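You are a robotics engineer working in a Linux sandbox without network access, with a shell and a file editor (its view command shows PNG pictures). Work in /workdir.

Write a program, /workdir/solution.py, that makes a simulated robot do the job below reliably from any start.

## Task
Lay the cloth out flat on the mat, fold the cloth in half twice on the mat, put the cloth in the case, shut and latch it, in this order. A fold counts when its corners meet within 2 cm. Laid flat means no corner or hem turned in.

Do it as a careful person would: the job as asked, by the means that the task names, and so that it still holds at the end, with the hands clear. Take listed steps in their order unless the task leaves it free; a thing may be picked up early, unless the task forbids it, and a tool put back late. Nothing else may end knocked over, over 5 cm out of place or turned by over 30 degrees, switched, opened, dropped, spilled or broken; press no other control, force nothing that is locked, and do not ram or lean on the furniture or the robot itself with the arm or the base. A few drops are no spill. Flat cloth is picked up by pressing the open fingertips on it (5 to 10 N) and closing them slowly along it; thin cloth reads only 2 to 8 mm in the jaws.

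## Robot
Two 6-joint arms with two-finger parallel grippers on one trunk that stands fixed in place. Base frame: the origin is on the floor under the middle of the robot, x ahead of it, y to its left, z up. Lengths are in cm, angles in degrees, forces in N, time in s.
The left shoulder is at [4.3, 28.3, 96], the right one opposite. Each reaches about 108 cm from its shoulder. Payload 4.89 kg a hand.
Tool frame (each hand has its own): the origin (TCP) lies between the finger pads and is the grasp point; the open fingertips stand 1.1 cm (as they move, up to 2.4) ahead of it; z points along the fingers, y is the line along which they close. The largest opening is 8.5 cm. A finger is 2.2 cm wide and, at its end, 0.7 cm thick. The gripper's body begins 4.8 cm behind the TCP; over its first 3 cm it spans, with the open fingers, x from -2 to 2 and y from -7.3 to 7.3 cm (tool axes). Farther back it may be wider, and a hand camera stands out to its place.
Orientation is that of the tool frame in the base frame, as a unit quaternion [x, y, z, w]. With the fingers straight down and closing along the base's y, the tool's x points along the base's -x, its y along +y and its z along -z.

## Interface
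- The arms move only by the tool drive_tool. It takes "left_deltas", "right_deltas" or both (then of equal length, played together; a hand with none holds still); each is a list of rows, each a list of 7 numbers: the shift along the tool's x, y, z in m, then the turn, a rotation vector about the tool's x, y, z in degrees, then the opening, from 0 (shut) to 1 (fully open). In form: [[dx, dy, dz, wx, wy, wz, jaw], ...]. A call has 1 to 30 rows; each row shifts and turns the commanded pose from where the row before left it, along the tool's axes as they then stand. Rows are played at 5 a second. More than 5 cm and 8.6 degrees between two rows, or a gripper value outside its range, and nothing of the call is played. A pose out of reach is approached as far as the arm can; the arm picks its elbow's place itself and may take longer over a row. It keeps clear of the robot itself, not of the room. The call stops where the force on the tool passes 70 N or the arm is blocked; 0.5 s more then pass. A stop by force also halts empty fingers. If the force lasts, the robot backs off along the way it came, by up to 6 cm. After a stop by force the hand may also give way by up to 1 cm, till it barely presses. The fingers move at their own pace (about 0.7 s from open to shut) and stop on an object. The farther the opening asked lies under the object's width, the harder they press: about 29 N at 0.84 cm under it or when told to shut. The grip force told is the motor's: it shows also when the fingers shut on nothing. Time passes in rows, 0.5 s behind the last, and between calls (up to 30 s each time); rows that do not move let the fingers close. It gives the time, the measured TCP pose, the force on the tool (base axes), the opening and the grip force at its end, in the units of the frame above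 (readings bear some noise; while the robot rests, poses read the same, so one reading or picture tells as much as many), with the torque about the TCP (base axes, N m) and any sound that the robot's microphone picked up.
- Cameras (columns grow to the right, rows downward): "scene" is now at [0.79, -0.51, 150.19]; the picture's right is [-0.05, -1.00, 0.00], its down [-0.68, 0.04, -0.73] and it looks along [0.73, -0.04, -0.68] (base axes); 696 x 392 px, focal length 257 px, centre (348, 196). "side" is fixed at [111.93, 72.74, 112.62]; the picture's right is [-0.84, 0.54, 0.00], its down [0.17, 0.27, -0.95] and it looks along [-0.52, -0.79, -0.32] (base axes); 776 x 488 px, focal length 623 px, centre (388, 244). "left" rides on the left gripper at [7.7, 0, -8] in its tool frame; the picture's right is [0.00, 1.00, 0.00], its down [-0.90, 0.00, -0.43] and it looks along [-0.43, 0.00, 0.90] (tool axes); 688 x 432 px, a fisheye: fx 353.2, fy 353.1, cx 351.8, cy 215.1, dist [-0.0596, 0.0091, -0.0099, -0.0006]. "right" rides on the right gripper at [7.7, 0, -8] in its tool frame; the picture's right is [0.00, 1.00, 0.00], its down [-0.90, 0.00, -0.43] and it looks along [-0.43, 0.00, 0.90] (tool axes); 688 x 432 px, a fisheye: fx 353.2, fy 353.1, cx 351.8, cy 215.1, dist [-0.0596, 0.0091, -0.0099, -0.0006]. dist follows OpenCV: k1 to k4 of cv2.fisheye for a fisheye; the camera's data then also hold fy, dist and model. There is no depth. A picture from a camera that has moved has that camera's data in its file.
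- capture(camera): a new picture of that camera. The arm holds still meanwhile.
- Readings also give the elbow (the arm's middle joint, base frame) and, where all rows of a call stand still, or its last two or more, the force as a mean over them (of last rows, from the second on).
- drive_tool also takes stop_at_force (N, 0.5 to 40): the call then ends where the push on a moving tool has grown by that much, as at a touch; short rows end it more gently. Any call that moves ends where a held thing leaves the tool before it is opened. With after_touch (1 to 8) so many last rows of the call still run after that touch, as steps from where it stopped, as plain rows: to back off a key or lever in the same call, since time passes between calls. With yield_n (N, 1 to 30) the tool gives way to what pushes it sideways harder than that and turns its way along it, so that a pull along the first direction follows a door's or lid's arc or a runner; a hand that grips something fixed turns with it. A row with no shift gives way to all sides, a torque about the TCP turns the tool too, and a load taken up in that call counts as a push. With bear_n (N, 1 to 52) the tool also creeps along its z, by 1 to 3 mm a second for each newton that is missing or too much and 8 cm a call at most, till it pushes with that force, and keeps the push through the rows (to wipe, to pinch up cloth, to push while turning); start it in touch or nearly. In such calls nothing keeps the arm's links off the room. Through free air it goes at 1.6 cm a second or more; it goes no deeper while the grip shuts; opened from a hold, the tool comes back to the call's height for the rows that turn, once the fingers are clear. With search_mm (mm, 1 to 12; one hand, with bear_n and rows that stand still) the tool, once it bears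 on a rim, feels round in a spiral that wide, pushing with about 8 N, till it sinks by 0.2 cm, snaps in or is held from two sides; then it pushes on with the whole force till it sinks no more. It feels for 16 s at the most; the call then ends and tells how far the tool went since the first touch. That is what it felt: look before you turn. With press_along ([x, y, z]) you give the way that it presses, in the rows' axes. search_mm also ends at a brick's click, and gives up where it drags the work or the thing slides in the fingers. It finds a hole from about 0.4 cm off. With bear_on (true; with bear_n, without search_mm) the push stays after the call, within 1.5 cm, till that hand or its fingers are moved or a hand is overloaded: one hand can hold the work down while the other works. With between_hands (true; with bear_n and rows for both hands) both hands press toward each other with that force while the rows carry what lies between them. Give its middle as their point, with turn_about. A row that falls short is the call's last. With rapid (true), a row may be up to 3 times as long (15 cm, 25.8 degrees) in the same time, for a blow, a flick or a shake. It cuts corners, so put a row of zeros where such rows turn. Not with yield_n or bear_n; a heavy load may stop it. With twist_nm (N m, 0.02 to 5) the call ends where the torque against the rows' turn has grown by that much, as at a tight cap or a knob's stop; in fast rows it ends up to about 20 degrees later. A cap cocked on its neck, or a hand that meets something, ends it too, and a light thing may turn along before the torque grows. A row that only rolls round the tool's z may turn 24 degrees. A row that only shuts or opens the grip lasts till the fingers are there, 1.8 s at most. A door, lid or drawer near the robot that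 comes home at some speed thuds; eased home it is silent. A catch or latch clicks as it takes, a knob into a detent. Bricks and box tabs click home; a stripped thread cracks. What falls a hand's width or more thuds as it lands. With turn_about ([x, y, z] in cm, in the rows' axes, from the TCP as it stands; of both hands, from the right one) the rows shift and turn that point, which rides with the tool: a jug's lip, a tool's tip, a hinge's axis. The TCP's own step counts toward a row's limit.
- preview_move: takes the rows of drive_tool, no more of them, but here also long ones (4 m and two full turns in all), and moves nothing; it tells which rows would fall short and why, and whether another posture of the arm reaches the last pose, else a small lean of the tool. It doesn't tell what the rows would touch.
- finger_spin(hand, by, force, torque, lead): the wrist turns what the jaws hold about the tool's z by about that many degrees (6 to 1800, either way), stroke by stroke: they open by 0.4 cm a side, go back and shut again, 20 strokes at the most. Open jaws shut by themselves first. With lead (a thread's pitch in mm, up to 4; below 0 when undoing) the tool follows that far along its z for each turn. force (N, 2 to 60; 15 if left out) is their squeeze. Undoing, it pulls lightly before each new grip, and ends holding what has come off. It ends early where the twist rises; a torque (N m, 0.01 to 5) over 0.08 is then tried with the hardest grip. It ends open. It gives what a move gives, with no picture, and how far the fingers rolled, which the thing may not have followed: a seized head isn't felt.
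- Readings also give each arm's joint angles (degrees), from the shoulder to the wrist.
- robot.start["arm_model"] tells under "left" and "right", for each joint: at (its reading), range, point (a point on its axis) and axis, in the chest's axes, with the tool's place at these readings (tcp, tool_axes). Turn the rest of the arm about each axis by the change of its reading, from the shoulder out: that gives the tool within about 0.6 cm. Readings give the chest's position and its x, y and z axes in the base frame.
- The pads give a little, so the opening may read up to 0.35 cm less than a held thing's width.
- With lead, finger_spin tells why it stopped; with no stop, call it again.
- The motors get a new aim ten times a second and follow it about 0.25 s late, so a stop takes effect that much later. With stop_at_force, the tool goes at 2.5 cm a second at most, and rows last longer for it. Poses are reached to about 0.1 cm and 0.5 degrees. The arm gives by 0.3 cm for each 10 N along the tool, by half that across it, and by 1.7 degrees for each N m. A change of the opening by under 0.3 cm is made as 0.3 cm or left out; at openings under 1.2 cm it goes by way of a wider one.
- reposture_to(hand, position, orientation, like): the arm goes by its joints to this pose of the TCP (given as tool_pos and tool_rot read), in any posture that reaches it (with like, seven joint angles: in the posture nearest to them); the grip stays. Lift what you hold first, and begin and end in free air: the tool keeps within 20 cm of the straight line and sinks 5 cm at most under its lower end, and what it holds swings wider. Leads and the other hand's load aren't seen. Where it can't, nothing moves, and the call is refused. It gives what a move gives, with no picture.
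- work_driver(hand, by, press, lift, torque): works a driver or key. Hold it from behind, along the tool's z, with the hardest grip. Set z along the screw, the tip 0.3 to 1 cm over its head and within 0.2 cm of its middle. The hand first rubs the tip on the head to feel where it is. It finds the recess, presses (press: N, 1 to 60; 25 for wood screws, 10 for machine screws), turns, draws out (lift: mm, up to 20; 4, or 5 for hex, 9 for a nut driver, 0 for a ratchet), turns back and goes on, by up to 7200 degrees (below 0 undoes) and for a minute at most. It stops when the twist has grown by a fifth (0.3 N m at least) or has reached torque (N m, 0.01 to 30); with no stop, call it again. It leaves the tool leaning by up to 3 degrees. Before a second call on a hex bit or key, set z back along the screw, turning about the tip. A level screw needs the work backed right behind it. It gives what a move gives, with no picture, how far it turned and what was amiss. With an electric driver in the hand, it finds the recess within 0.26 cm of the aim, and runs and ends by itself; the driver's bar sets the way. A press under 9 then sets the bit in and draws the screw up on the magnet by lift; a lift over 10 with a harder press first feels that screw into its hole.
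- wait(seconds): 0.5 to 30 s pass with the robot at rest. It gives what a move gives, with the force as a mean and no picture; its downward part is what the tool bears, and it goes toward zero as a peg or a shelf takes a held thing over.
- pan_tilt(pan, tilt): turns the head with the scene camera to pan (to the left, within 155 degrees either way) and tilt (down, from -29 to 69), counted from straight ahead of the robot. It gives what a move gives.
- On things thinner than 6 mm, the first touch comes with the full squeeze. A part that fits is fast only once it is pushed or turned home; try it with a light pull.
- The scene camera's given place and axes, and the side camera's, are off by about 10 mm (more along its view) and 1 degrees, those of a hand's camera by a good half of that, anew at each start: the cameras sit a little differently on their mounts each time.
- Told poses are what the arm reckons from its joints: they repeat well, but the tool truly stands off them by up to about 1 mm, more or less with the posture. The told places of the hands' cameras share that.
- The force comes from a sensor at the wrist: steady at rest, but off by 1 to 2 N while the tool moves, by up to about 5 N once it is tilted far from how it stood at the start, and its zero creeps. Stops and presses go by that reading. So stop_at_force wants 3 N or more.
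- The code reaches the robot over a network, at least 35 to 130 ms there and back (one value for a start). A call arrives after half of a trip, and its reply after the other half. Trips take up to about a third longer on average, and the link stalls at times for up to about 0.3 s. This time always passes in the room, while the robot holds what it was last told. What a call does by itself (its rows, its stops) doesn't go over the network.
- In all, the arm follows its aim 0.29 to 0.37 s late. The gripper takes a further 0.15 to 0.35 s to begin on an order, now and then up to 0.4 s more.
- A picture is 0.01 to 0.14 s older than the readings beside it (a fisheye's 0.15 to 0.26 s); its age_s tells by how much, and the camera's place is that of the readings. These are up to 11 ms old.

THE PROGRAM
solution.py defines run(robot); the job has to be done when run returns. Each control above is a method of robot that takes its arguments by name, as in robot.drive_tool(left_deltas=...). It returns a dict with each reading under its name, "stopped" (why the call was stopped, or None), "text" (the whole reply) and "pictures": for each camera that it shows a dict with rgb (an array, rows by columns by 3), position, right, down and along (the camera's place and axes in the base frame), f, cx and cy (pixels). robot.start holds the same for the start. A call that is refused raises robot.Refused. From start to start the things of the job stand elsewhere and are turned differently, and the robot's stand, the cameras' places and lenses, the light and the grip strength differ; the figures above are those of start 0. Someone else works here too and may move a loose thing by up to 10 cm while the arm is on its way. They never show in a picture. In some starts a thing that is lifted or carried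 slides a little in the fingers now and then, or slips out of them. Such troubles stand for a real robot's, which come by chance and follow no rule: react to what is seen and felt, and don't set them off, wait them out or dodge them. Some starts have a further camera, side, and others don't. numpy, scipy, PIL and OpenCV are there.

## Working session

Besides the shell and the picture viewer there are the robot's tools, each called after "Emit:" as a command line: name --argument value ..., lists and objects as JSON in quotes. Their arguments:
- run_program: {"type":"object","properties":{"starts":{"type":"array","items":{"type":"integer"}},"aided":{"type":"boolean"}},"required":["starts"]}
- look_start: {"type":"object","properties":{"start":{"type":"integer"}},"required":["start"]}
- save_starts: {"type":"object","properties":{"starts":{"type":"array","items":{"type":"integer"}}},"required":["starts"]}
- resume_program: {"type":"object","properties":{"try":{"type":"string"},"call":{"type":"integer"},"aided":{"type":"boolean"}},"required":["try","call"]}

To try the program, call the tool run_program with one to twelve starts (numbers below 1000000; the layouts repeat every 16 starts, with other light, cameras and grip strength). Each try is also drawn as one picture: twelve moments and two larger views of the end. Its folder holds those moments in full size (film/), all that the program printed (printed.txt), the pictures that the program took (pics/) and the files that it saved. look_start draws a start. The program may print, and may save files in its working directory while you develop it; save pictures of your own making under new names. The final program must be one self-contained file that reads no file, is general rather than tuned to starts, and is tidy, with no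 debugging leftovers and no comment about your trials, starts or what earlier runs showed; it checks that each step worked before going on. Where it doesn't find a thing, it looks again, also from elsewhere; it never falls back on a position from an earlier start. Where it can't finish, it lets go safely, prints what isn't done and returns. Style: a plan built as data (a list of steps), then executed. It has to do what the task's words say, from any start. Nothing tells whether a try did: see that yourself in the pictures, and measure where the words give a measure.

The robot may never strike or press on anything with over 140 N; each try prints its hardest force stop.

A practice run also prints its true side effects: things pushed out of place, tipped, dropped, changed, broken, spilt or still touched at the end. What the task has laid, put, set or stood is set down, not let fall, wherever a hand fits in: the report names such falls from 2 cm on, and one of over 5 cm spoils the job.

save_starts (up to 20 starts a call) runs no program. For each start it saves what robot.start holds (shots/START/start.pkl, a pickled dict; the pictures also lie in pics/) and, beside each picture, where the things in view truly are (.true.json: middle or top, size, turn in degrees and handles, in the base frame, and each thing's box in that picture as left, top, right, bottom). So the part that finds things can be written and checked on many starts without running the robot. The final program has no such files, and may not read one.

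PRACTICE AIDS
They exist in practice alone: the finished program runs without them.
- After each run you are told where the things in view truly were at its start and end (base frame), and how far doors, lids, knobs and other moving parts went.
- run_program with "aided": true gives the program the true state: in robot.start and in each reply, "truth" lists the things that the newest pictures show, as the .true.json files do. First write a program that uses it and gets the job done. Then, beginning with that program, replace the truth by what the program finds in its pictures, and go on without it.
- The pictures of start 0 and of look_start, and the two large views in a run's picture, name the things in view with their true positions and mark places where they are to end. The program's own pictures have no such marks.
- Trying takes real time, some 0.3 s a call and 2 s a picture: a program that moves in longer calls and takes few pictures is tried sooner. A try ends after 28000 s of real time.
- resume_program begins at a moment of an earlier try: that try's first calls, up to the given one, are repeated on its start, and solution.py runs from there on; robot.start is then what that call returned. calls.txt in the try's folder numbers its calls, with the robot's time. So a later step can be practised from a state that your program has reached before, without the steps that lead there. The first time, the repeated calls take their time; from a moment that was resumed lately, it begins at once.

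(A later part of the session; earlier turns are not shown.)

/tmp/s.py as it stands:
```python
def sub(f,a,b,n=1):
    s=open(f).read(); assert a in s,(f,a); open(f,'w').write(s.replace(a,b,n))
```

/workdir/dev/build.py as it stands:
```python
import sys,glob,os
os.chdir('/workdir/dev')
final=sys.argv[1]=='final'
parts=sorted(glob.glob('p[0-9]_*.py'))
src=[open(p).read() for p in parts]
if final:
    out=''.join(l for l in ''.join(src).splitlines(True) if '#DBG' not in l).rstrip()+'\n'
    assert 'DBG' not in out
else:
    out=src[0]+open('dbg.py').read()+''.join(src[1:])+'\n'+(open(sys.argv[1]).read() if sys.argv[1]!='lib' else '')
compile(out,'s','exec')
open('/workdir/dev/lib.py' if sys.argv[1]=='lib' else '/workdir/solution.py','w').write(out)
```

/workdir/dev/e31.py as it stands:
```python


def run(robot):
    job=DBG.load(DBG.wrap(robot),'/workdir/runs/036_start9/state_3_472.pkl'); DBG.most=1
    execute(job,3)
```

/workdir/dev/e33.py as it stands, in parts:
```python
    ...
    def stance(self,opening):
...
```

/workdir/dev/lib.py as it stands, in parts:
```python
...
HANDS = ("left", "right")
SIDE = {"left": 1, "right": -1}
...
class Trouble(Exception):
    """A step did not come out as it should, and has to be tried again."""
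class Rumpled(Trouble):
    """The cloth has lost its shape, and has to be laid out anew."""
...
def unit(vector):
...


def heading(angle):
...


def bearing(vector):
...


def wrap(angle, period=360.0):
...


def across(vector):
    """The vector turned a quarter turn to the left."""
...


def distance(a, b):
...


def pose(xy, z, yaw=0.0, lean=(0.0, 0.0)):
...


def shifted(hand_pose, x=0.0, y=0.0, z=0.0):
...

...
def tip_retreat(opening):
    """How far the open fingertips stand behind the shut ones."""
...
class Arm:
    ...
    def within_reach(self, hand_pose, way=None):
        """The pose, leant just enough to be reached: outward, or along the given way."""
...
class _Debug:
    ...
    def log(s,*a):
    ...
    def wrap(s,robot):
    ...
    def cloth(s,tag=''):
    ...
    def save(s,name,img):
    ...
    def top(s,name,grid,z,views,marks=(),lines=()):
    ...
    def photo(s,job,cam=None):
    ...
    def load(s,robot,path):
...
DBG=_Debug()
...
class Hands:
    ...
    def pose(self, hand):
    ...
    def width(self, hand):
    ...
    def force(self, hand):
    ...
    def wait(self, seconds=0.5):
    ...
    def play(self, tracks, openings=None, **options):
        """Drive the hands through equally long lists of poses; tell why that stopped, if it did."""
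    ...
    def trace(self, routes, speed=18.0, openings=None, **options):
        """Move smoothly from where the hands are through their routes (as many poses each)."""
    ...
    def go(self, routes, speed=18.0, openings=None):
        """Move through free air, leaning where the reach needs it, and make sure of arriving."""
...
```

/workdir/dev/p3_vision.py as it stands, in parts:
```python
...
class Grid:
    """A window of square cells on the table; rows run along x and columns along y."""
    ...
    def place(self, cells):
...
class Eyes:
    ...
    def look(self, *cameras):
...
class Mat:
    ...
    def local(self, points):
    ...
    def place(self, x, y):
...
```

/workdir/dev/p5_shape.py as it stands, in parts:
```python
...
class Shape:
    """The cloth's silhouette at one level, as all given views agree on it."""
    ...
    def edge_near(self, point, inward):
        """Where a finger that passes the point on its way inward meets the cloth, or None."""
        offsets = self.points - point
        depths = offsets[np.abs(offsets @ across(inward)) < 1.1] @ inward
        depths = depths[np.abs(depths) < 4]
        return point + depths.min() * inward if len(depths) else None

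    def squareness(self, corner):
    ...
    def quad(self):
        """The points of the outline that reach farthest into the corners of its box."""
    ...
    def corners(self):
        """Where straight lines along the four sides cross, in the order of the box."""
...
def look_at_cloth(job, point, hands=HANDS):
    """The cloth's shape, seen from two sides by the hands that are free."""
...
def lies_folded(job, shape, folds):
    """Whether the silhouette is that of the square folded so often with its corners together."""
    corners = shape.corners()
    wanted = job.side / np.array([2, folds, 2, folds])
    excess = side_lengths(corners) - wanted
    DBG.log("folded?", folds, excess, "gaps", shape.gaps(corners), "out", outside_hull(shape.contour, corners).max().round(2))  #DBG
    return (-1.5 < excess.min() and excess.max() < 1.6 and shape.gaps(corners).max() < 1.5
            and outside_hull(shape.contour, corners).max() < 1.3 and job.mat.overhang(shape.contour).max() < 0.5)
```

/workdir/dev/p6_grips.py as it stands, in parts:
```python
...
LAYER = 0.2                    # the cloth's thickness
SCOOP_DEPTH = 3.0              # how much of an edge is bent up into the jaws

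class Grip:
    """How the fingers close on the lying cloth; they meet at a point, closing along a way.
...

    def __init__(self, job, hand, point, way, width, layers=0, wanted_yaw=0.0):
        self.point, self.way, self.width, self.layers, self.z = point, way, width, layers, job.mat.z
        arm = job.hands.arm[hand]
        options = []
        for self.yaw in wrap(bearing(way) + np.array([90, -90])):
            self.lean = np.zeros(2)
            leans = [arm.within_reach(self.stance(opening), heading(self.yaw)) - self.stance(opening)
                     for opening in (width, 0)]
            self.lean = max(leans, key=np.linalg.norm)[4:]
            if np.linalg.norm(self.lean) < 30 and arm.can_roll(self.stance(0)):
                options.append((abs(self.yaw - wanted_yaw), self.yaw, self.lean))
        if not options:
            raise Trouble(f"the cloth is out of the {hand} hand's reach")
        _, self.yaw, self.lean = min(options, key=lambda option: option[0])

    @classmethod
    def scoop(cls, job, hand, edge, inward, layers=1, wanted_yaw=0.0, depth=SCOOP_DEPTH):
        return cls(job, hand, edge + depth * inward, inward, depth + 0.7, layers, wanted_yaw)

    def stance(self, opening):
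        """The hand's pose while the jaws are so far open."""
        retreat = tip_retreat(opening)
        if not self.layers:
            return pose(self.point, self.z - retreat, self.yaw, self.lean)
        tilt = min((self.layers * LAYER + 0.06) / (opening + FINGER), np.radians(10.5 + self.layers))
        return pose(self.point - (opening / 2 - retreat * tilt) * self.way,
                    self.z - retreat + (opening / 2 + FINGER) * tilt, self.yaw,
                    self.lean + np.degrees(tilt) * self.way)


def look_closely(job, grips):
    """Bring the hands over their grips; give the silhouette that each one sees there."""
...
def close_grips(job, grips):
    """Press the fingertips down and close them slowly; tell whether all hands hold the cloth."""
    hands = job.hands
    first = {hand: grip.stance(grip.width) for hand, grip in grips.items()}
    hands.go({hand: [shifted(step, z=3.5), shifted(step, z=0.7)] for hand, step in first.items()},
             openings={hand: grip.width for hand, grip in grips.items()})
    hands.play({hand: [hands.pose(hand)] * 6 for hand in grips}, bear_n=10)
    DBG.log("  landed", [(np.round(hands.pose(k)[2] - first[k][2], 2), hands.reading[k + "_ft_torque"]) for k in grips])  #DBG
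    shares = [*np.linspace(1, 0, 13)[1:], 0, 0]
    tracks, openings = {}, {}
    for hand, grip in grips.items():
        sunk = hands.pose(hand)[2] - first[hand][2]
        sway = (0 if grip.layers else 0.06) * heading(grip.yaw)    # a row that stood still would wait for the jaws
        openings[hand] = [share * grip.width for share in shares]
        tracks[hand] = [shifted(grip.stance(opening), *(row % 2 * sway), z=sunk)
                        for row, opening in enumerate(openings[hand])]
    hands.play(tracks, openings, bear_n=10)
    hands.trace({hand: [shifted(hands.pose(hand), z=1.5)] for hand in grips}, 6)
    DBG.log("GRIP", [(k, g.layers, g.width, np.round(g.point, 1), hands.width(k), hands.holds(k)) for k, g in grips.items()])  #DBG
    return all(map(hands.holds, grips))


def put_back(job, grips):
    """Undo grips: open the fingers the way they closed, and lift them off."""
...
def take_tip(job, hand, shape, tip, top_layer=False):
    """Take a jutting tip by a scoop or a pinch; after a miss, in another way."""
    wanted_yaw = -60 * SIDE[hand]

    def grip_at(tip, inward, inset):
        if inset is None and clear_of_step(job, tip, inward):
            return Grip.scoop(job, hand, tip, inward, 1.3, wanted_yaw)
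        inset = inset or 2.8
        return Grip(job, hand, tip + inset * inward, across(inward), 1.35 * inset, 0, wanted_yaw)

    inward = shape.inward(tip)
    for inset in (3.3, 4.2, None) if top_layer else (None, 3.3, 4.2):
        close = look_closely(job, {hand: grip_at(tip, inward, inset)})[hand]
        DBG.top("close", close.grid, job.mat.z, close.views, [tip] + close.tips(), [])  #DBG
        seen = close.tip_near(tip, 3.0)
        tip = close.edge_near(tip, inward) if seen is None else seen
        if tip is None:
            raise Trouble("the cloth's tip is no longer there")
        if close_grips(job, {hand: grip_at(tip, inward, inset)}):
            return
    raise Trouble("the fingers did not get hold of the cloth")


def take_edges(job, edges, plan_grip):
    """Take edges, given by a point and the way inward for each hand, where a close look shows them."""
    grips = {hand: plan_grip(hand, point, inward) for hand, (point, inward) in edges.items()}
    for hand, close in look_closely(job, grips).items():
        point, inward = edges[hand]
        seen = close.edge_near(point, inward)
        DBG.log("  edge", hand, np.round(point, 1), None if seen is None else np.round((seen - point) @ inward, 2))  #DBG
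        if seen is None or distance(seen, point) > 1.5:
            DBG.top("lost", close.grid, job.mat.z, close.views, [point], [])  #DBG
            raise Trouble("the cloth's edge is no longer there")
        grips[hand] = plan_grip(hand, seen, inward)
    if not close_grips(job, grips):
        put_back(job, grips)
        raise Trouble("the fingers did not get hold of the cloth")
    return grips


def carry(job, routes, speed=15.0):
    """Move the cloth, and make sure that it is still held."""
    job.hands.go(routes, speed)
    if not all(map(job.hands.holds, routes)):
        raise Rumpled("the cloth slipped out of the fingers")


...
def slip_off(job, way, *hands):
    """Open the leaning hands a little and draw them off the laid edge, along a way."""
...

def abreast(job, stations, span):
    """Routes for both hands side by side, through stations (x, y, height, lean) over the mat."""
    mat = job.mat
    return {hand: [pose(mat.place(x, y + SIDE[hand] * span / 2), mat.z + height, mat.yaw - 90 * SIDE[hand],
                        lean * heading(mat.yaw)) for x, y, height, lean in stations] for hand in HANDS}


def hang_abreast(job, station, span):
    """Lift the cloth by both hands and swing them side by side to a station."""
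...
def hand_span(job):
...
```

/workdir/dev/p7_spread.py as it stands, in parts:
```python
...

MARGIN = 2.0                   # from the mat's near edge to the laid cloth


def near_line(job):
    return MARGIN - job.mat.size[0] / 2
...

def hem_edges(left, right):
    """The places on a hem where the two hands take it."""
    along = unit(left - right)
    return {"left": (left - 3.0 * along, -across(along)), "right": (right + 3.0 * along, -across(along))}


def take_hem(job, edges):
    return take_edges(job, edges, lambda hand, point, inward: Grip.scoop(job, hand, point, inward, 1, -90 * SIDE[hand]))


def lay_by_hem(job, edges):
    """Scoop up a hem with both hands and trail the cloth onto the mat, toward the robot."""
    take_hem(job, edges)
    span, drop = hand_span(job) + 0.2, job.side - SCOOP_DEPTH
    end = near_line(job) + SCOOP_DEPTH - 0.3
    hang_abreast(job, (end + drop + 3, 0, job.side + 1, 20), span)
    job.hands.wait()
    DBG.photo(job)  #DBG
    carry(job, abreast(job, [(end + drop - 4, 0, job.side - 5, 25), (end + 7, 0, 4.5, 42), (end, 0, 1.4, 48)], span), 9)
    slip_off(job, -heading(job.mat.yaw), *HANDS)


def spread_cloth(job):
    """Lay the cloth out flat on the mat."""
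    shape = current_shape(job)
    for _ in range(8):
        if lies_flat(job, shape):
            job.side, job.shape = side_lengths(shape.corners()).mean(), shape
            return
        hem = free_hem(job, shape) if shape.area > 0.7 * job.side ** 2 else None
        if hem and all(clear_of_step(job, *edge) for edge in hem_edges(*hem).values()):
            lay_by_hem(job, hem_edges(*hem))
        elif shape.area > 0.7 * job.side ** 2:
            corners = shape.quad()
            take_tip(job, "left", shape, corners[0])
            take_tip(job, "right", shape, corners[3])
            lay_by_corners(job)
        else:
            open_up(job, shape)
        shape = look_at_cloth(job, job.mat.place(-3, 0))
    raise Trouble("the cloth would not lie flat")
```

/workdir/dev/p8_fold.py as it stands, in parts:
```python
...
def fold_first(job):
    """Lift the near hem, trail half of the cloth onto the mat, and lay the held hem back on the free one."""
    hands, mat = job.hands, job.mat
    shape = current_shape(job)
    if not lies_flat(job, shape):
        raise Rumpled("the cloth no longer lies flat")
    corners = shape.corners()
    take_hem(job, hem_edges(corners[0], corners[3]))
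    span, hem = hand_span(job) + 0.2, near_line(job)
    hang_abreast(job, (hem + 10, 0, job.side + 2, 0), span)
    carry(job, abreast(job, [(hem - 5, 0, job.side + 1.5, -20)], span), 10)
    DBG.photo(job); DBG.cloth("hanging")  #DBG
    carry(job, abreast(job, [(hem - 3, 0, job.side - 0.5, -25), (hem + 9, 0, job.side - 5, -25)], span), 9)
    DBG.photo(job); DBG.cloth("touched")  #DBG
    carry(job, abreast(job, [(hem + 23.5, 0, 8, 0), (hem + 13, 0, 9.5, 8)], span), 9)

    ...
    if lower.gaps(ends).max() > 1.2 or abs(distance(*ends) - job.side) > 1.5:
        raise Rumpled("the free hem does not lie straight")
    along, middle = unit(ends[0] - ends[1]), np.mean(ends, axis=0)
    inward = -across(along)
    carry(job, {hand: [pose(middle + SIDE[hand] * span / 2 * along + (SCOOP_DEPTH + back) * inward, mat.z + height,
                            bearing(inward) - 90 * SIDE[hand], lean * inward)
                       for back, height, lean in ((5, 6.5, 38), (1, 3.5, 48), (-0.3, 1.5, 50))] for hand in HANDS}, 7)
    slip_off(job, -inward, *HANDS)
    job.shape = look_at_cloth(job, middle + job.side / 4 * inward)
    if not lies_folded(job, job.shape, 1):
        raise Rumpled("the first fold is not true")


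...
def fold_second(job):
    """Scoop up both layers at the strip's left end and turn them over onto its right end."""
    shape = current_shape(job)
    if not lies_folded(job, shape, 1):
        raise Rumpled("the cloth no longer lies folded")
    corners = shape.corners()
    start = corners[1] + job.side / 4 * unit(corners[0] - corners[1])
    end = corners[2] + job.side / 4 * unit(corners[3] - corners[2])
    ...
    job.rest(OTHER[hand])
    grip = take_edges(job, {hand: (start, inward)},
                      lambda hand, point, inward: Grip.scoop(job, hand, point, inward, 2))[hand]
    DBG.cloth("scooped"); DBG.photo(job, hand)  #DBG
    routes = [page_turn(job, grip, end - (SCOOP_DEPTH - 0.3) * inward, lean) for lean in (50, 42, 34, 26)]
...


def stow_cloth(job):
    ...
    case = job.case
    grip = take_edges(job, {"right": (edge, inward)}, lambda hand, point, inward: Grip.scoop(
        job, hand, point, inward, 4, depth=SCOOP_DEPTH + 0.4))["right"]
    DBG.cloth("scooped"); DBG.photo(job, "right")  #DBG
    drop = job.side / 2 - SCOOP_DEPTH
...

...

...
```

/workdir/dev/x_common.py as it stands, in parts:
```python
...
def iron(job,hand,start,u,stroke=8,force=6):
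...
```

View /tmp/m.png

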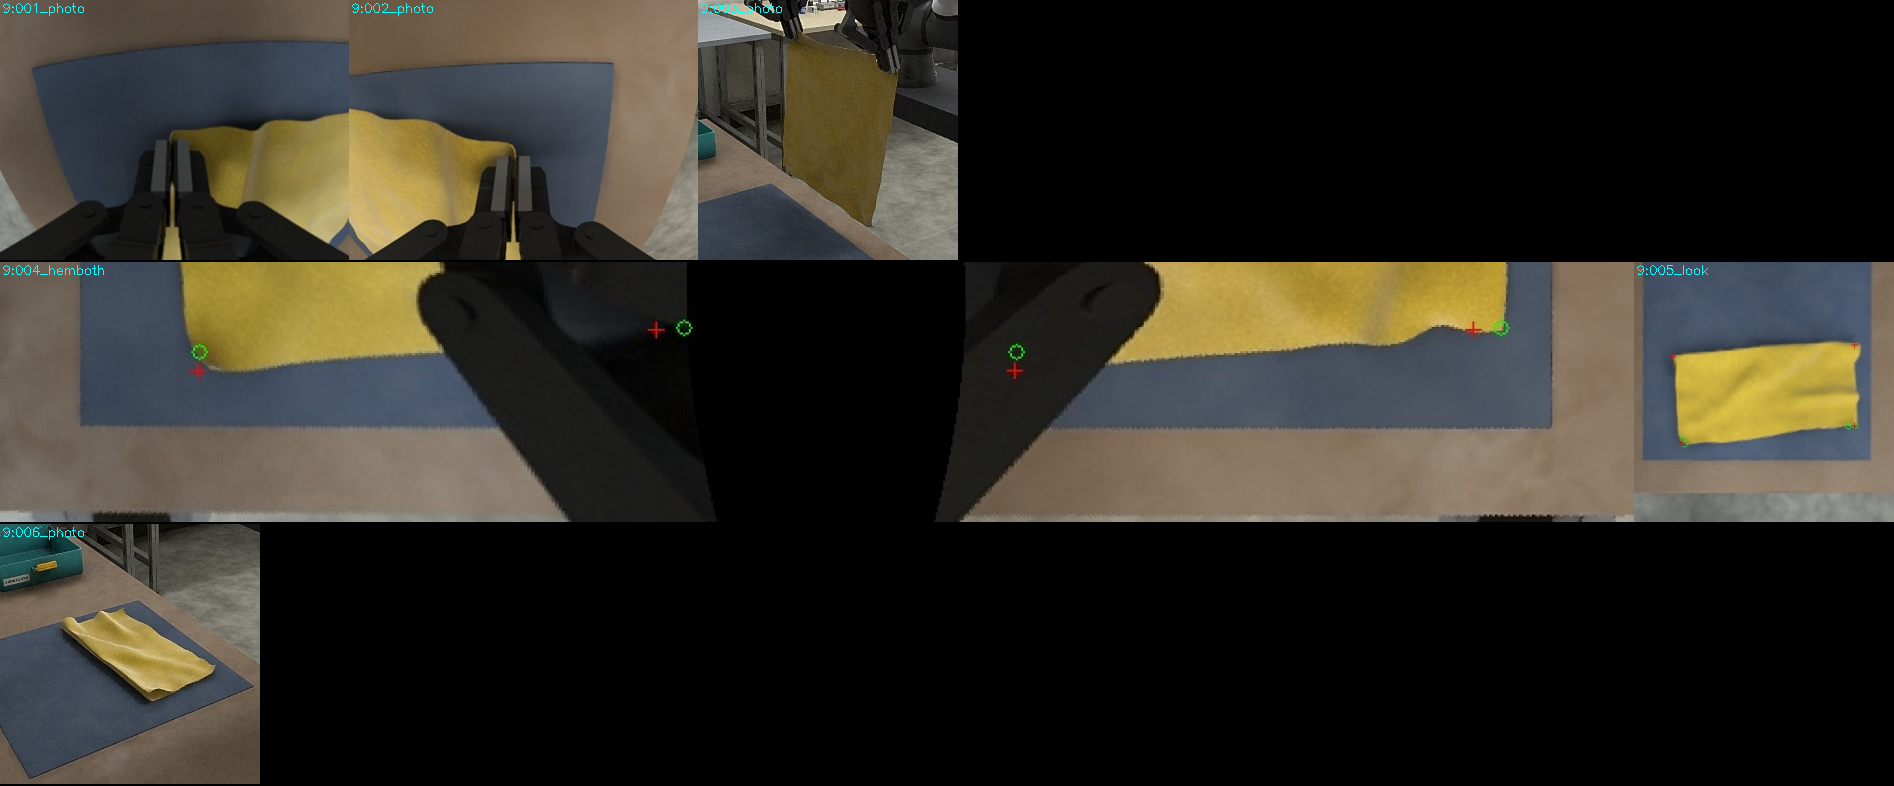

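```bash
cd /workdir/dev && python3 - <<'E'
exec(open('/tmp/s.py').read())
sub('p6_grips.py','SCOOP_DEPTH = 3.0 ','SCOOP_DEPTH = 3.1 ')
sub('p6_grips.py','(self.layers * LAYER + 0.06)','(self.layers * LAYER - 0.08)')
sub('p6_grips.py','''    hands.play({hand: [hands.pose(hand)] * 6 for hand in grips}, bear_n=10)
''','''    force = 16 if any(grip.layers for grip in grips.values()) else 10
    hands.play({hand: [hands.pose(hand)] * 8 for hand in grips}, bear_n=force)
''')
sub('p6_grips.py','hands.play(tracks, openings, bear_n=10)','hands.play(tracks, openings, bear_n=force)')
sub('p6_grips.py','    return all(map(hands.holds, grips))\n','    return all(hands.width(hand) > hands.empty[hand] + 0.1 + 0.06 * int(grip.layers / 2) for hand, grip in grips.items())\n')
s=open('p6_grips.py').read()
a=s.index('def take_edges'); b=s.index('def carry')
s=s[:a]+'''def take_edges(job, edges, layers, inset=None):
    """Scoop up edges, given by a point and the way inward for each hand, where a close look shows them.

    With an inset, each hand takes its edge so far from the outer end.
    """
    def grips_at(edges):
        return {hand: Grip.scoop(job, hand, point, inward, layers, -90 * SIDE[hand] * (len(edges) - 1))
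                for hand, (point, inward) in edges.items()}

    seen = {}
    for hand, close in look_closely(job, grips_at(edges)).items():
        point, inward = edges[hand]
        outward = SIDE[hand] * across(inward)
        if inset:
            point = close.edge_near(point + 1.5 * inward + inset * outward, -outward) - 1.5 * inward - inset * outward
        point = close.edge_near(point, inward)
        DBG.log("  edge", hand, np.round(edges[hand][0], 1), np.round(point - edges[hand][0], 2))  #DBG
        if distance(point, edges[hand][0]) > 2:
            DBG.top("lost", close.grid, job.mat.z, close.views, [point], [])  #DBG
            raise Trouble("the cloth's edge is no longer there")
        seen[hand] = point, inward
    grips = grips_at(seen)
    if not close_grips(job, grips):
        put_back(job, grips)
        raise Trouble("the fingers did not get hold of the cloth")
    return grips


'''+s[b:]
a=s.index('def abreast')
s=s[:a]+'''def iron(job, edges):
    """Pin the cloth behind each edge with one fingertip, and stroke the edge flat with the other."""
    hands = job.hands
    starts = {}
    for hand, (edge, inward) in edges.items():
        yaw = bearing(inward) + 90
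        yaw = hands.pose(hand)[3] + wrap(yaw - hands.pose(hand)[3], 180)
        starts[hand] = hands.arm[hand].within_reach(pose(edge + 3.6 * inward, job.mat.z, yaw), heading(yaw))
    hands.go({hand: [shifted(start, z=4), shifted(start, z=0.9)] for hand, start in starts.items()},
             openings=dict.fromkeys(edges, 0))
    hands.play({hand: [hands.pose(hand)] * 6 for hand in edges}, bear_n=7)
    openings = np.array([*np.linspace(0, 3.3, 8)[1:], 3.3])
    hands.play({hand: [shifted(hands.pose(hand), *(-opening / 2 * inward), z=-tip_retreat(opening))
                       for opening in openings] for hand, (_, inward) in edges.items()},
               dict.fromkeys(edges, openings), bear_n=7)
    hands.go({hand: shifted(hands.pose(hand), z=5) for hand in edges})


'''+s[a:]
open('p6_grips.py','w').write(s)
sub('p6_grips.py','''        tip = close.edge_near(tip, inward) if seen is None else seen
        if tip is None:
            raise Trouble("the cloth's tip is no longer there")
''','''        tip = close.edge_near(tip, inward) if seen is None else seen
''')
sub('p5_shape.py','''meets the cloth, or None."""''','''meets the cloth."""''')
sub('p5_shape.py','''        return point + depths.min() * inward if len(depths) else None
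''','''        if not len(depths) or depths.min() < -3.8:
            raise Trouble("the cloth is no longer where it was")
        return point + depths.min() * inward
''')
s=open('p7_spread.py').read()
a=s.index('def hem_edges'); b=s.index('def spread_cloth')
s=s[:a]+'''def hem_edges(left, right):
    """The places on a hem where the two hands take it, corners and all."""
    along = unit(left - right)
    return {"left": (left - HEM_INSET * along, -across(along)), "right": (right + HEM_INSET * along, -across(along))}


def lay_by_hem(job, edges):
    """Scoop up a hem with both hands and trail the cloth onto the mat, toward the robot."""
    mat = job.mat
    take_edges(job, edges, 1, HEM_INSET)
    span, hem = hand_span(job), near_line(job)
    hang_abreast(job, (hem + job.side + 3, 0, job.side + 1, 20), span)
    job.hands.wait()
    DBG.photo(job)  #DBG
    carry(job, abreast(job, [(hem + job.side - 6, 0, job.side - 6, 25), (hem + 9.5, 0, 4.5, 42),
                             (hem + HELD, 0, 1.4, 48)], span), 9)
    slip_off(job, -heading(mat.yaw), *HANDS)
    iron(job, {hand: (mat.place(hem, SIDE[hand] * span / 2), heading(mat.yaw)) for hand in HANDS})


'''+s[b:]
s=s.replace('''to the laid cloth
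''','''to the laid cloth
HEM_INSET = 1.3                # from a corner to the middle of the finger that takes it
HELD = 2.5                     # how much of a scooped hem is usually in the jaws
''',1)
open('p7_spread.py','w').write(s)
s=open('p8_fold.py').read()
a=s.index('    take_hem('); b=s.index('    job.shape = look_at_cloth(job, middle')
s=s[:a]+'''    take_edges(job, hem_edges(corners[0], corners[3]), 1, HEM_INSET)
    span, hem = hand_span(job), near_line(job)
    far = hem + job.side - 1.5
    hang_abreast(job, (hem + 10, 0, job.side + 1, 0), span)
    carry(job, abreast(job, [(hem - 5, 0, job.side + 0.5, -20)], span), 10)
    DBG.photo(job); DBG.cloth("hanging"); DBG.log("hand z", hands.pose("left")[2])  #DBG
    carry(job, abreast(job, [(hem - 3, 0, job.side - 1.5, -25), (hem + 9, 0, job.side - 6, -25), (far - 5, 0, 8, 0),
                             (far, 0, 5, 0)], span), 10)
    carry(job, abreast(job, [(hem + 19, 0, 8.5, 0), (hem + 13, 0, 9.5, 8)], span), 9)

    views = job.eyes.look(*HANDS)
    lower = Shape(job, views, Grid(mat.place(hem, 0), (14, 44), 0.1))
    ends = lower.quad()[[0, 3]]
    DBG.cloth("half laid"); DBG.log("ends", ends.ravel()); DBG.top("hemboth", lower.grid, mat.z + 0.2, views, ends)  #DBG
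    if abs(distance(*ends) - job.side) > 1.8:
        raise Rumpled("the free hem does not lie straight")
    along, middle = unit(ends[0] - ends[1]), ends.mean(axis=0)
    inward = -across(along)
    edges = {hand: (middle + SIDE[hand] * span / 2 * along, inward) for hand in HANDS}
    dragged = job.side - 1.2 - (far - mat.local(ends)[:, 0])     # the more is held, the farther the free hem follows
    held = dict(zip(HANDS, np.clip((dragged + HELD) / 2, 1.5, SCOOP_DEPTH)))
    carry(job, {hand: [pose(edges[hand][0] + (held[hand] + back) * inward, mat.z + height,
                            bearing(inward) - 90 * SIDE[hand], lean * inward)
                       for back, height, lean in ((5, 6.5, 38), (1, 3.5, 48), (-0.3, 1.5, 50))] for hand in HANDS}, 7)
    slip_off(job, -inward, *HANDS)
    DBG.photo(job); DBG.cloth("laid"); DBG.log("held", dragged)  #DBG
    iron(job, edges)
'''+s[b:]
s=s.replace('''    grip = take_edges(job, {hand: (start, inward)},
                      lambda hand, point, inward: Grip.scoop(job, hand, point, inward, 2))[hand]
''','''    grip = take_edges(job, {hand: (start, inward)}, 2)[hand]
''')
s=s.replace('''    grip = take_edges(job, {"right": (edge, inward)}, lambda hand, point, inward: Grip.scoop(
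        job, hand, point, inward, 4, depth=SCOOP_DEPTH + 0.4))["right"]
''','''    grip = take_edges(job, {"right": (edge, inward)}, 4)["right"]
''')
open('p8_fold.py','w').write(s)
sub('p6_grips.py','''wanted_yaw=0.0, depth=SCOOP_DEPTH):
        return''','''wanted_yaw=0.0):
        depth = SCOOP_DEPTH + 0.1 * (layers - 1)
        return''')
E
python3 build.py e31.py
```

```text
(no output)
```

Emit:
resume_program --try "036_start9" --call 472 --aided true

```text
start 9: the program ran to its end; ended at 894 s after 37 calls; force stops 0; side effects: none; picture: runs/047_start9/film.png
truly, at the start (base frame, cm): cloth middle [74.1, 30.3, 75.8], its own corners [[79.9, 36.4, 74.1], [78.1, 28.0, 74.1], [64.4, 23.9, 74.1], [77.8, 30.4, 77.0]], 24% lying open; mat top [81.0, 0.0, 74.2], turned -90.0 degrees; case top [87.2, -32.0, 74.4], turned 165.0 degrees; case lid middle [83.7, -44.7, 88.7], turned to 112.0 degrees (shut 0.0, open 112.0); case middle [87.3, -31.6, 76.9], turned 165.0 degrees; case latch middle [90.2, -21.1, 78.4], turned to 75.0 degrees (shut 0.0, open 75.0)
truly, at the end (base frame, cm): cloth middle [72.9, -1.7, 74.5], its own corners [[68.3, -15.7, 74.3], [67.0, -15.2, 74.6], [64.9, 10.8, 75.3], [65.3, 11.0, 75.1]], 50% lying open; mat top [81.0, 0.0, 74.2], turned -90.0 degrees; case top [76.0, -45.0, 74.4], turned 180.0 degrees; case latch middle [76.0, -33.7, 78.4], turned to 75.0 degrees (shut 0.0, open 75.0)
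truly, parts that move: case lid turns from 0 (shut) to 112 (open) degrees: 112 at the start, 112 to 112 on the way, 112 at the end; case latch turns from 0 (shut) to 75 (open) degrees: 75 at the start, 75 to 75 on the way, 75 at the end
Setback in 'fold the cloth once': the first fold is not true.
```

```bash
cd /workdir/runs; cut -c1-230 047_start9/log.txt | grep -v "  view\|saved\|drive"; python3 ../dev/rows.py 280 '*' 047_start9
```

```text
[472 0s] STEP fold the cloth once
[480 838s] TRUE cloth look [[91.7, -16.0, 74.4], [65.4, -12.8, 75.8], [66.8, 13.5, 74.9], [94.1, 10.9, 74.3]] top 75.8 d01,12,23,30,02,13=[26.5 26.4 27.4 27.  38.6 37.3] open 0.99
[480 838s] area 752
[480 838s] flat? [27.52 27.42 26.95 27.34] [39.11 38.12] gaps [0.07 0.56 0.56 0.52] hem 0.47 over -1.5
[484 845s]   edge left [66.9 12.4] [-0.28 -0.02]
[484 845s]   edge right [ 65.4 -12.3] [-0.27 -0.14]
[486 850s]   landed [(np.float64(0.01), [0.06, 0.06, 0.01]), (np.float64(0.05), [-0.1, 0.09, 0.01])]
[488 855s] GRIP [('left', 1, 3.8, array([69.8, 12.2]), 0.16, True), ('right', 1, 3.8, array([ 68.2, -12.6]), 0.16, True)]
[491 861s] TRUE cloth hanging [[62.3, -15.7, 77.7], [61.4, -11.5, 103.7], [60.9, 12.9, 102.3], [60.5, 11.0, 75.9]] top 103.7 d01,12,23,30,02,13=[26.4 24.4 26.5 26.8 37.8 35.8] open 0.13
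[491 861s] hand z 101.74241373797129
[496 869s] TRUE cloth half laid [[68.3, -15.7, 74.3], [78.3, -11.5, 85.7], [78.5, 12.9, 84.2], [66.4, 11.1, 75.6]] top 85.7 d01,12,23,30,02,13=[15.7 24.4 15.  26.9 31.9 27.5] open 0.59
[496 869s] ends [ 66.04  10.76  68.34 -15.84]
[500 878s] TRUE cloth laid [[68.3, -15.7, 74.3], [67.7, -15.1, 74.6], [66.4, 10.4, 75.9], [65.8, 10.7, 75.8]] top 76.2 d01,12,23,30,02,13=[ 0.9 25.6  0.7 26.6 26.2 25.9] open 0.49
[500 878s] held [0.78 3.13]
[508 891s] TRUE cloth look [[68.3, -15.7, 74.3], [67.0, -15.2, 74.6], [64.9, 10.8, 75.3], [65.3, 11.0, 75.1]] top 76.1 d01,12,23,30,02,13=[ 1.4 26.1  0.5 26.9 26.7 26.3] open 0.50
[508 891s] area 391
[508 891s] folded? 1 [ 0.53  1.71  0.27 -0.11] gaps [0.05 0.59 0.62 0.22] out 0.73
[508 891s] TROUBLE the first fold is not true
```

View /tmp/m.png

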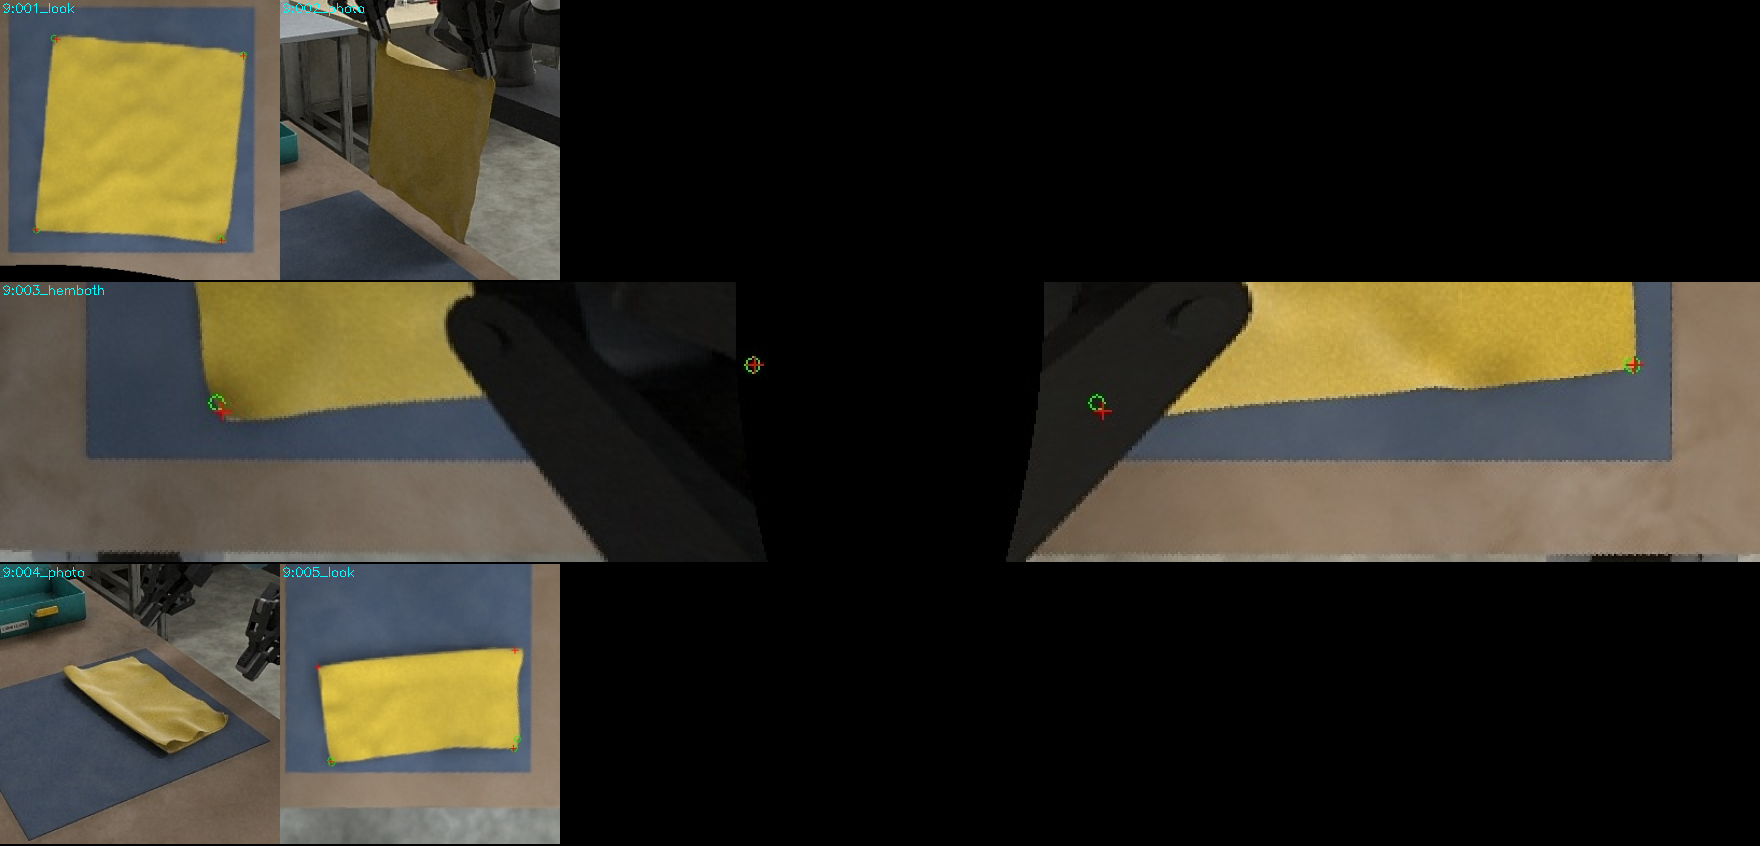

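```bash
cd /workdir/dev && cat > e34.py <<'E'


def run(robot):
    job=DBG.load(DBG.wrap(robot),'/workdir/runs/036_start9/state_3_472.pkl'); DBG.calls=484; hands=job.hands; hands.opening=dict.fromkeys(HANDS,7.); mat=job.mat
    edges={'left':(np.array([66.62,12.4]),heading(-3.5)),'right':(np.array([65.6,-6.]),heading(-3.5))}
    grips={h:Grip.scoop(job,h,p,u,1,-90*SIDE[h]) for h,(p,u) in edges.items()}
    first={h:g.stance(g.width) for h,g in grips.items()}
    hands.go({h:[shifted(s,z=3.5),shifted(s,z=.7)] for h,s in first.items()},openings={h:g.width for h,g in grips.items()})
    hands.play({h:[hands.pose(h)]*8 for h in HANDS},bear_n=16,bear_on=True)
    def snap():
        for h in HANDS:
            im=robot.capture(camera=h)['pictures'][h]['rgb'][170:340,230:480,::-1]; DBG.save('photo',np.ascontiguousarray(im))
        print([(hands.width(h),hands.force(h),hands.reading[h+'_ft_torque']) for h in HANDS],DBG.truth['cloth']['own_corners'][2])
    last=3.8
    for w in (2.9,2.1,1.3,0):
        ws=[*np.linspace(last,w,3)[1:]]+[w]*3; last=w
        hands.play({h:[shifted(g.stance(o),z=hands.pose(h)[2]-g.stance(hands.opening[h])[2]) for o in ws] for h,g in grips.items()},dict.fromkeys(HANDS,ws),bear_n=16,bear_on=True)
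        snap()
    hands.trace({h:[shifted(hands.pose(h),z=3)] for h in HANDS},6); snap(); DBG.photo(job)
E
python3 build.py e34.py
```

```text
(no output)
```

Emit:
resume_program --try "039_start9" --call 484 --aided true

```text
start 9: the program ran to its end; ended at 860 s after 18 calls; force stops 0; side effects: lc cloth is still touched; picture: runs/048_start9/film.png
truly, at the start (base frame, cm): cloth middle [74.1, 30.3, 75.8], its own corners [[79.9, 36.4, 74.1], [78.1, 28.0, 74.1], [64.4, 23.9, 74.1], [77.8, 30.4, 77.0]], 24% lying open; mat top [81.0, 0.0, 74.2], turned -90.0 degrees; case top [87.2, -32.0, 74.4], turned 165.0 degrees; case lid middle [83.7, -44.7, 88.7], turned to 112.0 degrees (shut 0.0, open 112.0); case middle [87.3, -31.6, 76.9], turned 165.0 degrees; case latch middle [90.2, -21.1, 78.4], turned to 75.0 degrees (shut 0.0, open 75.0)
truly, at the end (base frame, cm): cloth middle [79.5, -0.8, 75.2], its own corners [[91.4, -15.8, 74.4], [68.5, -10.5, 78.9], [69.9, 12.7, 77.0], [93.8, 11.0, 74.3]], 88% lying open; mat top [81.0, 0.0, 74.2], turned -90.0 degrees; case latch middle [76.0, -33.7, 78.4], turned to 75.0 degrees (shut 0.0, open 75.0); case middle [76.0, -44.5, 76.9], turned 180.0 degrees
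truly, parts that move: case lid turns from 0 (shut) to 112 (open) degrees: 112 at the start, 112 to 112 on the way, 112 at the end; case latch turns from 0 (shut) to 75 (open) degrees: 75 at the start, 75 to 75 on the way, 75 at the end
[(3.0, array([-9.18,  2.14, 16.59]), [-0.03, 0.1, 0.0]), (3.04, array([-10.95,   0.49,  15.33]), [-0.12, 0.29, -0.06])] [66.8, 13.6, 74.7]
[(2.12, array([-12.17,   1.72,  15.37]), [0.02, 0.17, -0.03]), (2.16, array([-11.67,   0.68,  15.87]), [-0.12, 0.29, -0.03])] [67.8, 13.1, 75.0]
[(1.2, array([-9.2 ,  1.3 , 15.66]), [0.04, 0.14, 0.0]), (1.24, array([-8.87,  0.4 , 15.41]), [-0.08, 0.19, 0.0])] [68.7, 12.7, 74.6]
[(0.16, array([-10.85,   2.08,  14.88]), [0.02, 0.17, -0.02]), (0.2, array([-8.97,  0.82, 14.41]), [-0.04, 0.08, -0.05])] [69.7, 12.7, 74.7]
[(0.16, array([-1. , -0.2, -0.2]), [-0.12, -0.16, -0.03]), (0.2, array([-0.9,  2. , -0.8]), [-0.13, -0.17, -0.04])] [69.9, 12.7, 77.0]
```

```bash
cd /workdir/runs/048_start9; python3 ../../dev/mont.py 5 385 d001* d003* d005* d007* d009* d002* d004* d006* d008* d010* d011*
```

```text
(no output)
```

View /tmp/m.png

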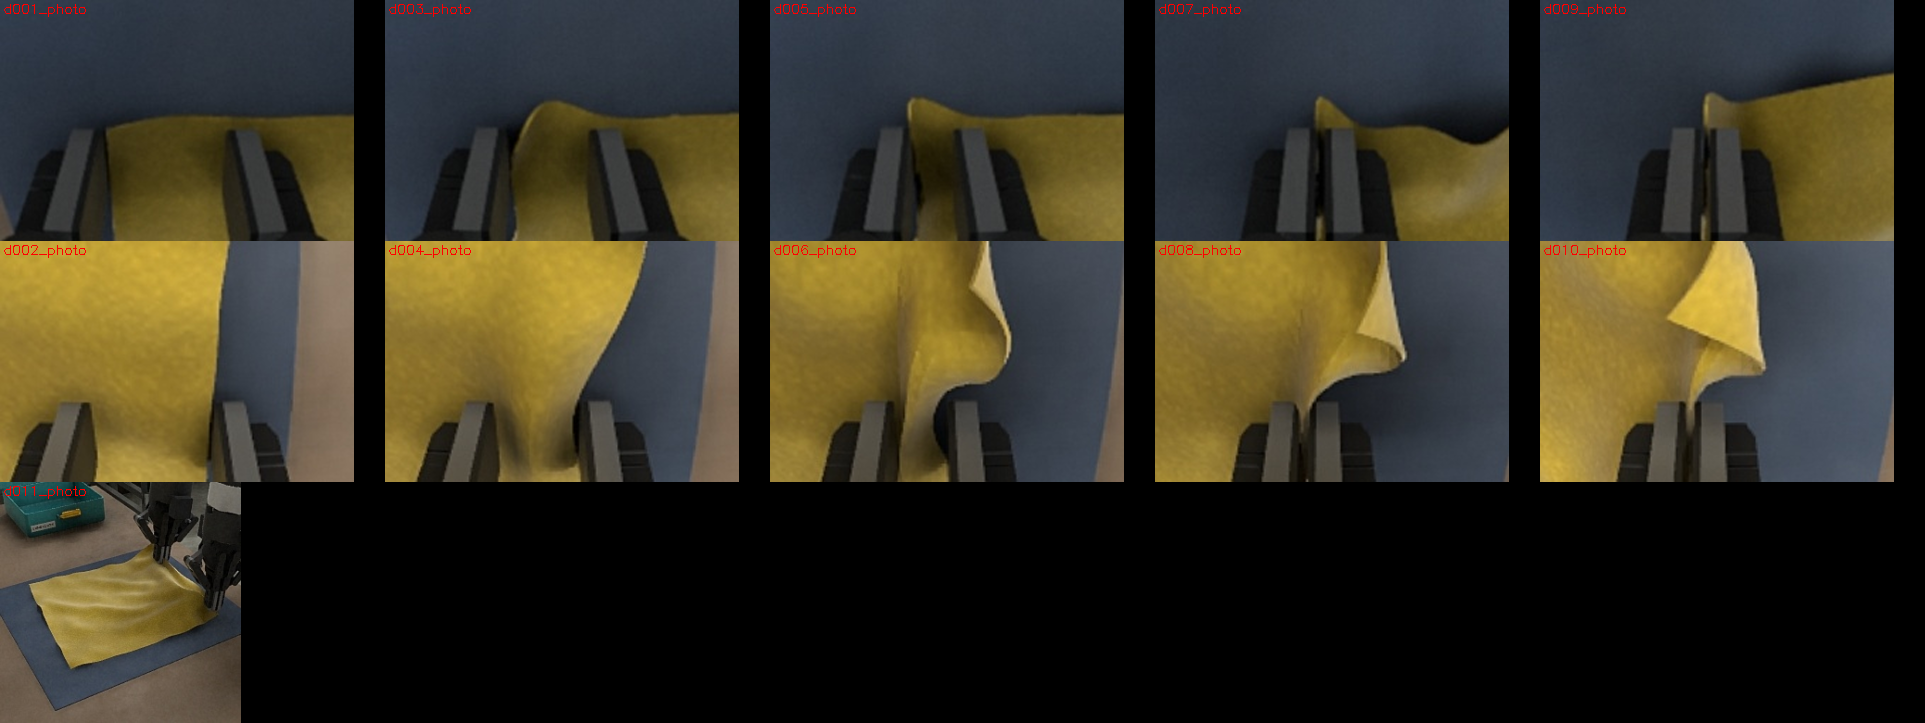

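```bash
cd /workdir/dev && python3 - <<'E'
exec(open('/tmp/s.py').read())
sub('p6_grips.py','SCOOP_DEPTH = 3.1 ','SCOOP_DEPTH = 3.8 ')
sub('p6_grips.py','np.radians(10.5 + self.layers))','np.radians(3.5 * self.layers))')
sub('p6_grips.py','''        depth = SCOOP_DEPTH + 0.1 * (layers - 1)
        return cls(job, hand, edge + depth * inward, inward, depth + 0.7,''','''        return cls(job, hand, edge + SCOOP_DEPTH * inward, inward, SCOOP_DEPTH + 0.7,''')
sub('p7_spread.py','HELD = 2.5 ','HELD = 3.6 ')
sub('p8_fold.py','np.clip((dragged + HELD) / 2, 1.5, SCOOP_DEPTH)','np.clip((dragged + HELD) / 2, 1.5, 4.2)')
sub('p8_fold.py','far = hem + job.side - 1.5','far = hem + job.side - 2.5')
sub('p8_fold.py','(hem + 10, 0, job.side + 1, 0)','(hem + 10, 0, job.side, 0)')
sub('p8_fold.py','(hem - 5, 0, job.side + 0.5, -20)','(hem - 5, 0, job.side - 0.5, -20)')
sub('p8_fold.py','(hem - 3, 0, job.side - 1.5, -25), (hem + 9, 0, job.side - 6, -25)','(hem - 3, 0, job.side - 2.5, -25), (hem + 9, 0, job.side - 7, -25)')
sub('p5_shape.py','excess.max() < 1.6','excess.max() < 2.0')
E
python3 build.py e31.py
```

```text
(no output)
```

Emit:
resume_program --try "036_start9" --call 472 --aided true

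```text
start 9: the program ran to its end; ended at 881 s after 28 calls; force stops 0; side effects: none; picture: runs/049_start9/film.png
truly, at the start (base frame, cm): cloth middle [74.1, 30.3, 75.8], its own corners [[79.9, 36.4, 74.1], [78.1, 28.0, 74.1], [64.4, 23.9, 74.1], [77.8, 30.4, 77.0]], 24% lying open; mat top [81.0, 0.0, 74.2], turned -90.0 degrees; case top [87.2, -32.0, 74.4], turned 165.0 degrees; case lid middle [83.7, -44.7, 88.7], turned to 112.0 degrees (shut 0.0, open 112.0); case middle [87.3, -31.6, 76.9], turned 165.0 degrees; case latch middle [90.2, -21.1, 78.4], turned to 75.0 degrees (shut 0.0, open 75.0)
truly, at the end (base frame, cm): cloth middle [77.8, 0.1, 75.4], its own corners [[73.8, -12.4, 74.3], [74.6, -10.9, 75.6], [74.6, 13.4, 75.9], [74.7, 12.2, 75.4]], 37% lying open; mat top [81.0, 0.0, 74.2], turned -90.0 degrees; case top [76.0, -45.0, 74.4], turned 180.0 degrees; case latch middle [76.0, -33.7, 78.4], turned to 75.0 degrees (shut 0.0, open 75.0); case middle [76.0, -44.5, 76.9], turned 180.0 degrees
truly, parts that move: case lid turns from 0 (shut) to 112 (open) degrees: 112 at the start, 112 to 112 on the way, 112 at the end; case latch turns from 0 (shut) to 75 (open) degrees: 75 at the start, 75 to 75 on the way, 75 at the end
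Setback in 'fold the cloth once': the free hem does not lie straight.
```

```bash
cd /workdir/runs; cut -c1-200 049_start9/log.txt | grep -v "  view\|saved\|drive\|area\|landed"; python3 ../dev/rows.py 240 '*' 049_start9
```

```text
[472 0s] STEP fold the cloth once
[480 838s] TRUE cloth look [[91.7, -16.0, 74.4], [65.4, -12.8, 75.8], [66.8, 13.5, 74.9], [94.1, 10.9, 74.3]] top 75.8 d01,12,23,30,02,13=[26.5 26.4 27.4 27.  38.6 37.3] open 0.99
[480 838s] flat? [27.49 27.4  26.94 27.36] [39.1 38.1] gaps [0.05 0.64 0.52 0.53] hem 0.51 over -1.5
[484 845s]   edge left [66.9 12.4] [-0.27 -0.01]
[484 845s]   edge right [ 65.4 -12.3] [-0.27 -0.17]
[488 855s] GRIP [('left', 1, 4.5, array([70.5, 12.2]), 0.2, True), ('right', 1, 4.5, array([ 68.9, -12.7]), 0.16, True)]
[491 861s] TRUE cloth hanging [[62.1, -13.2, 76.5], [60.7, -10.8, 100.9], [61.6, 12.5, 103.3], [61.7, 13.3, 78.2]] top 103.3 d01,12,23,30,02,13=[24.6 23.4 25.1 26.6 37.1 33.1] open 0.11
[491 861s] hand z 100.61766132468587
[496 869s] TRUE cloth half laid [[68.0, -12.9, 74.3], [78.5, -10.8, 84.0], [78.2, 12.5, 86.5], [70.2, 12.6, 75.5]] top 86.5 d01,12,23,30,02,13=[14.4 23.4 13.6 25.6 30.  26.2] open 0.49
[496 869s] ends [ 69.74  12.06  68.04 -13.04]
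[496 869s] TROUBLE the free hem does not lie straight
```

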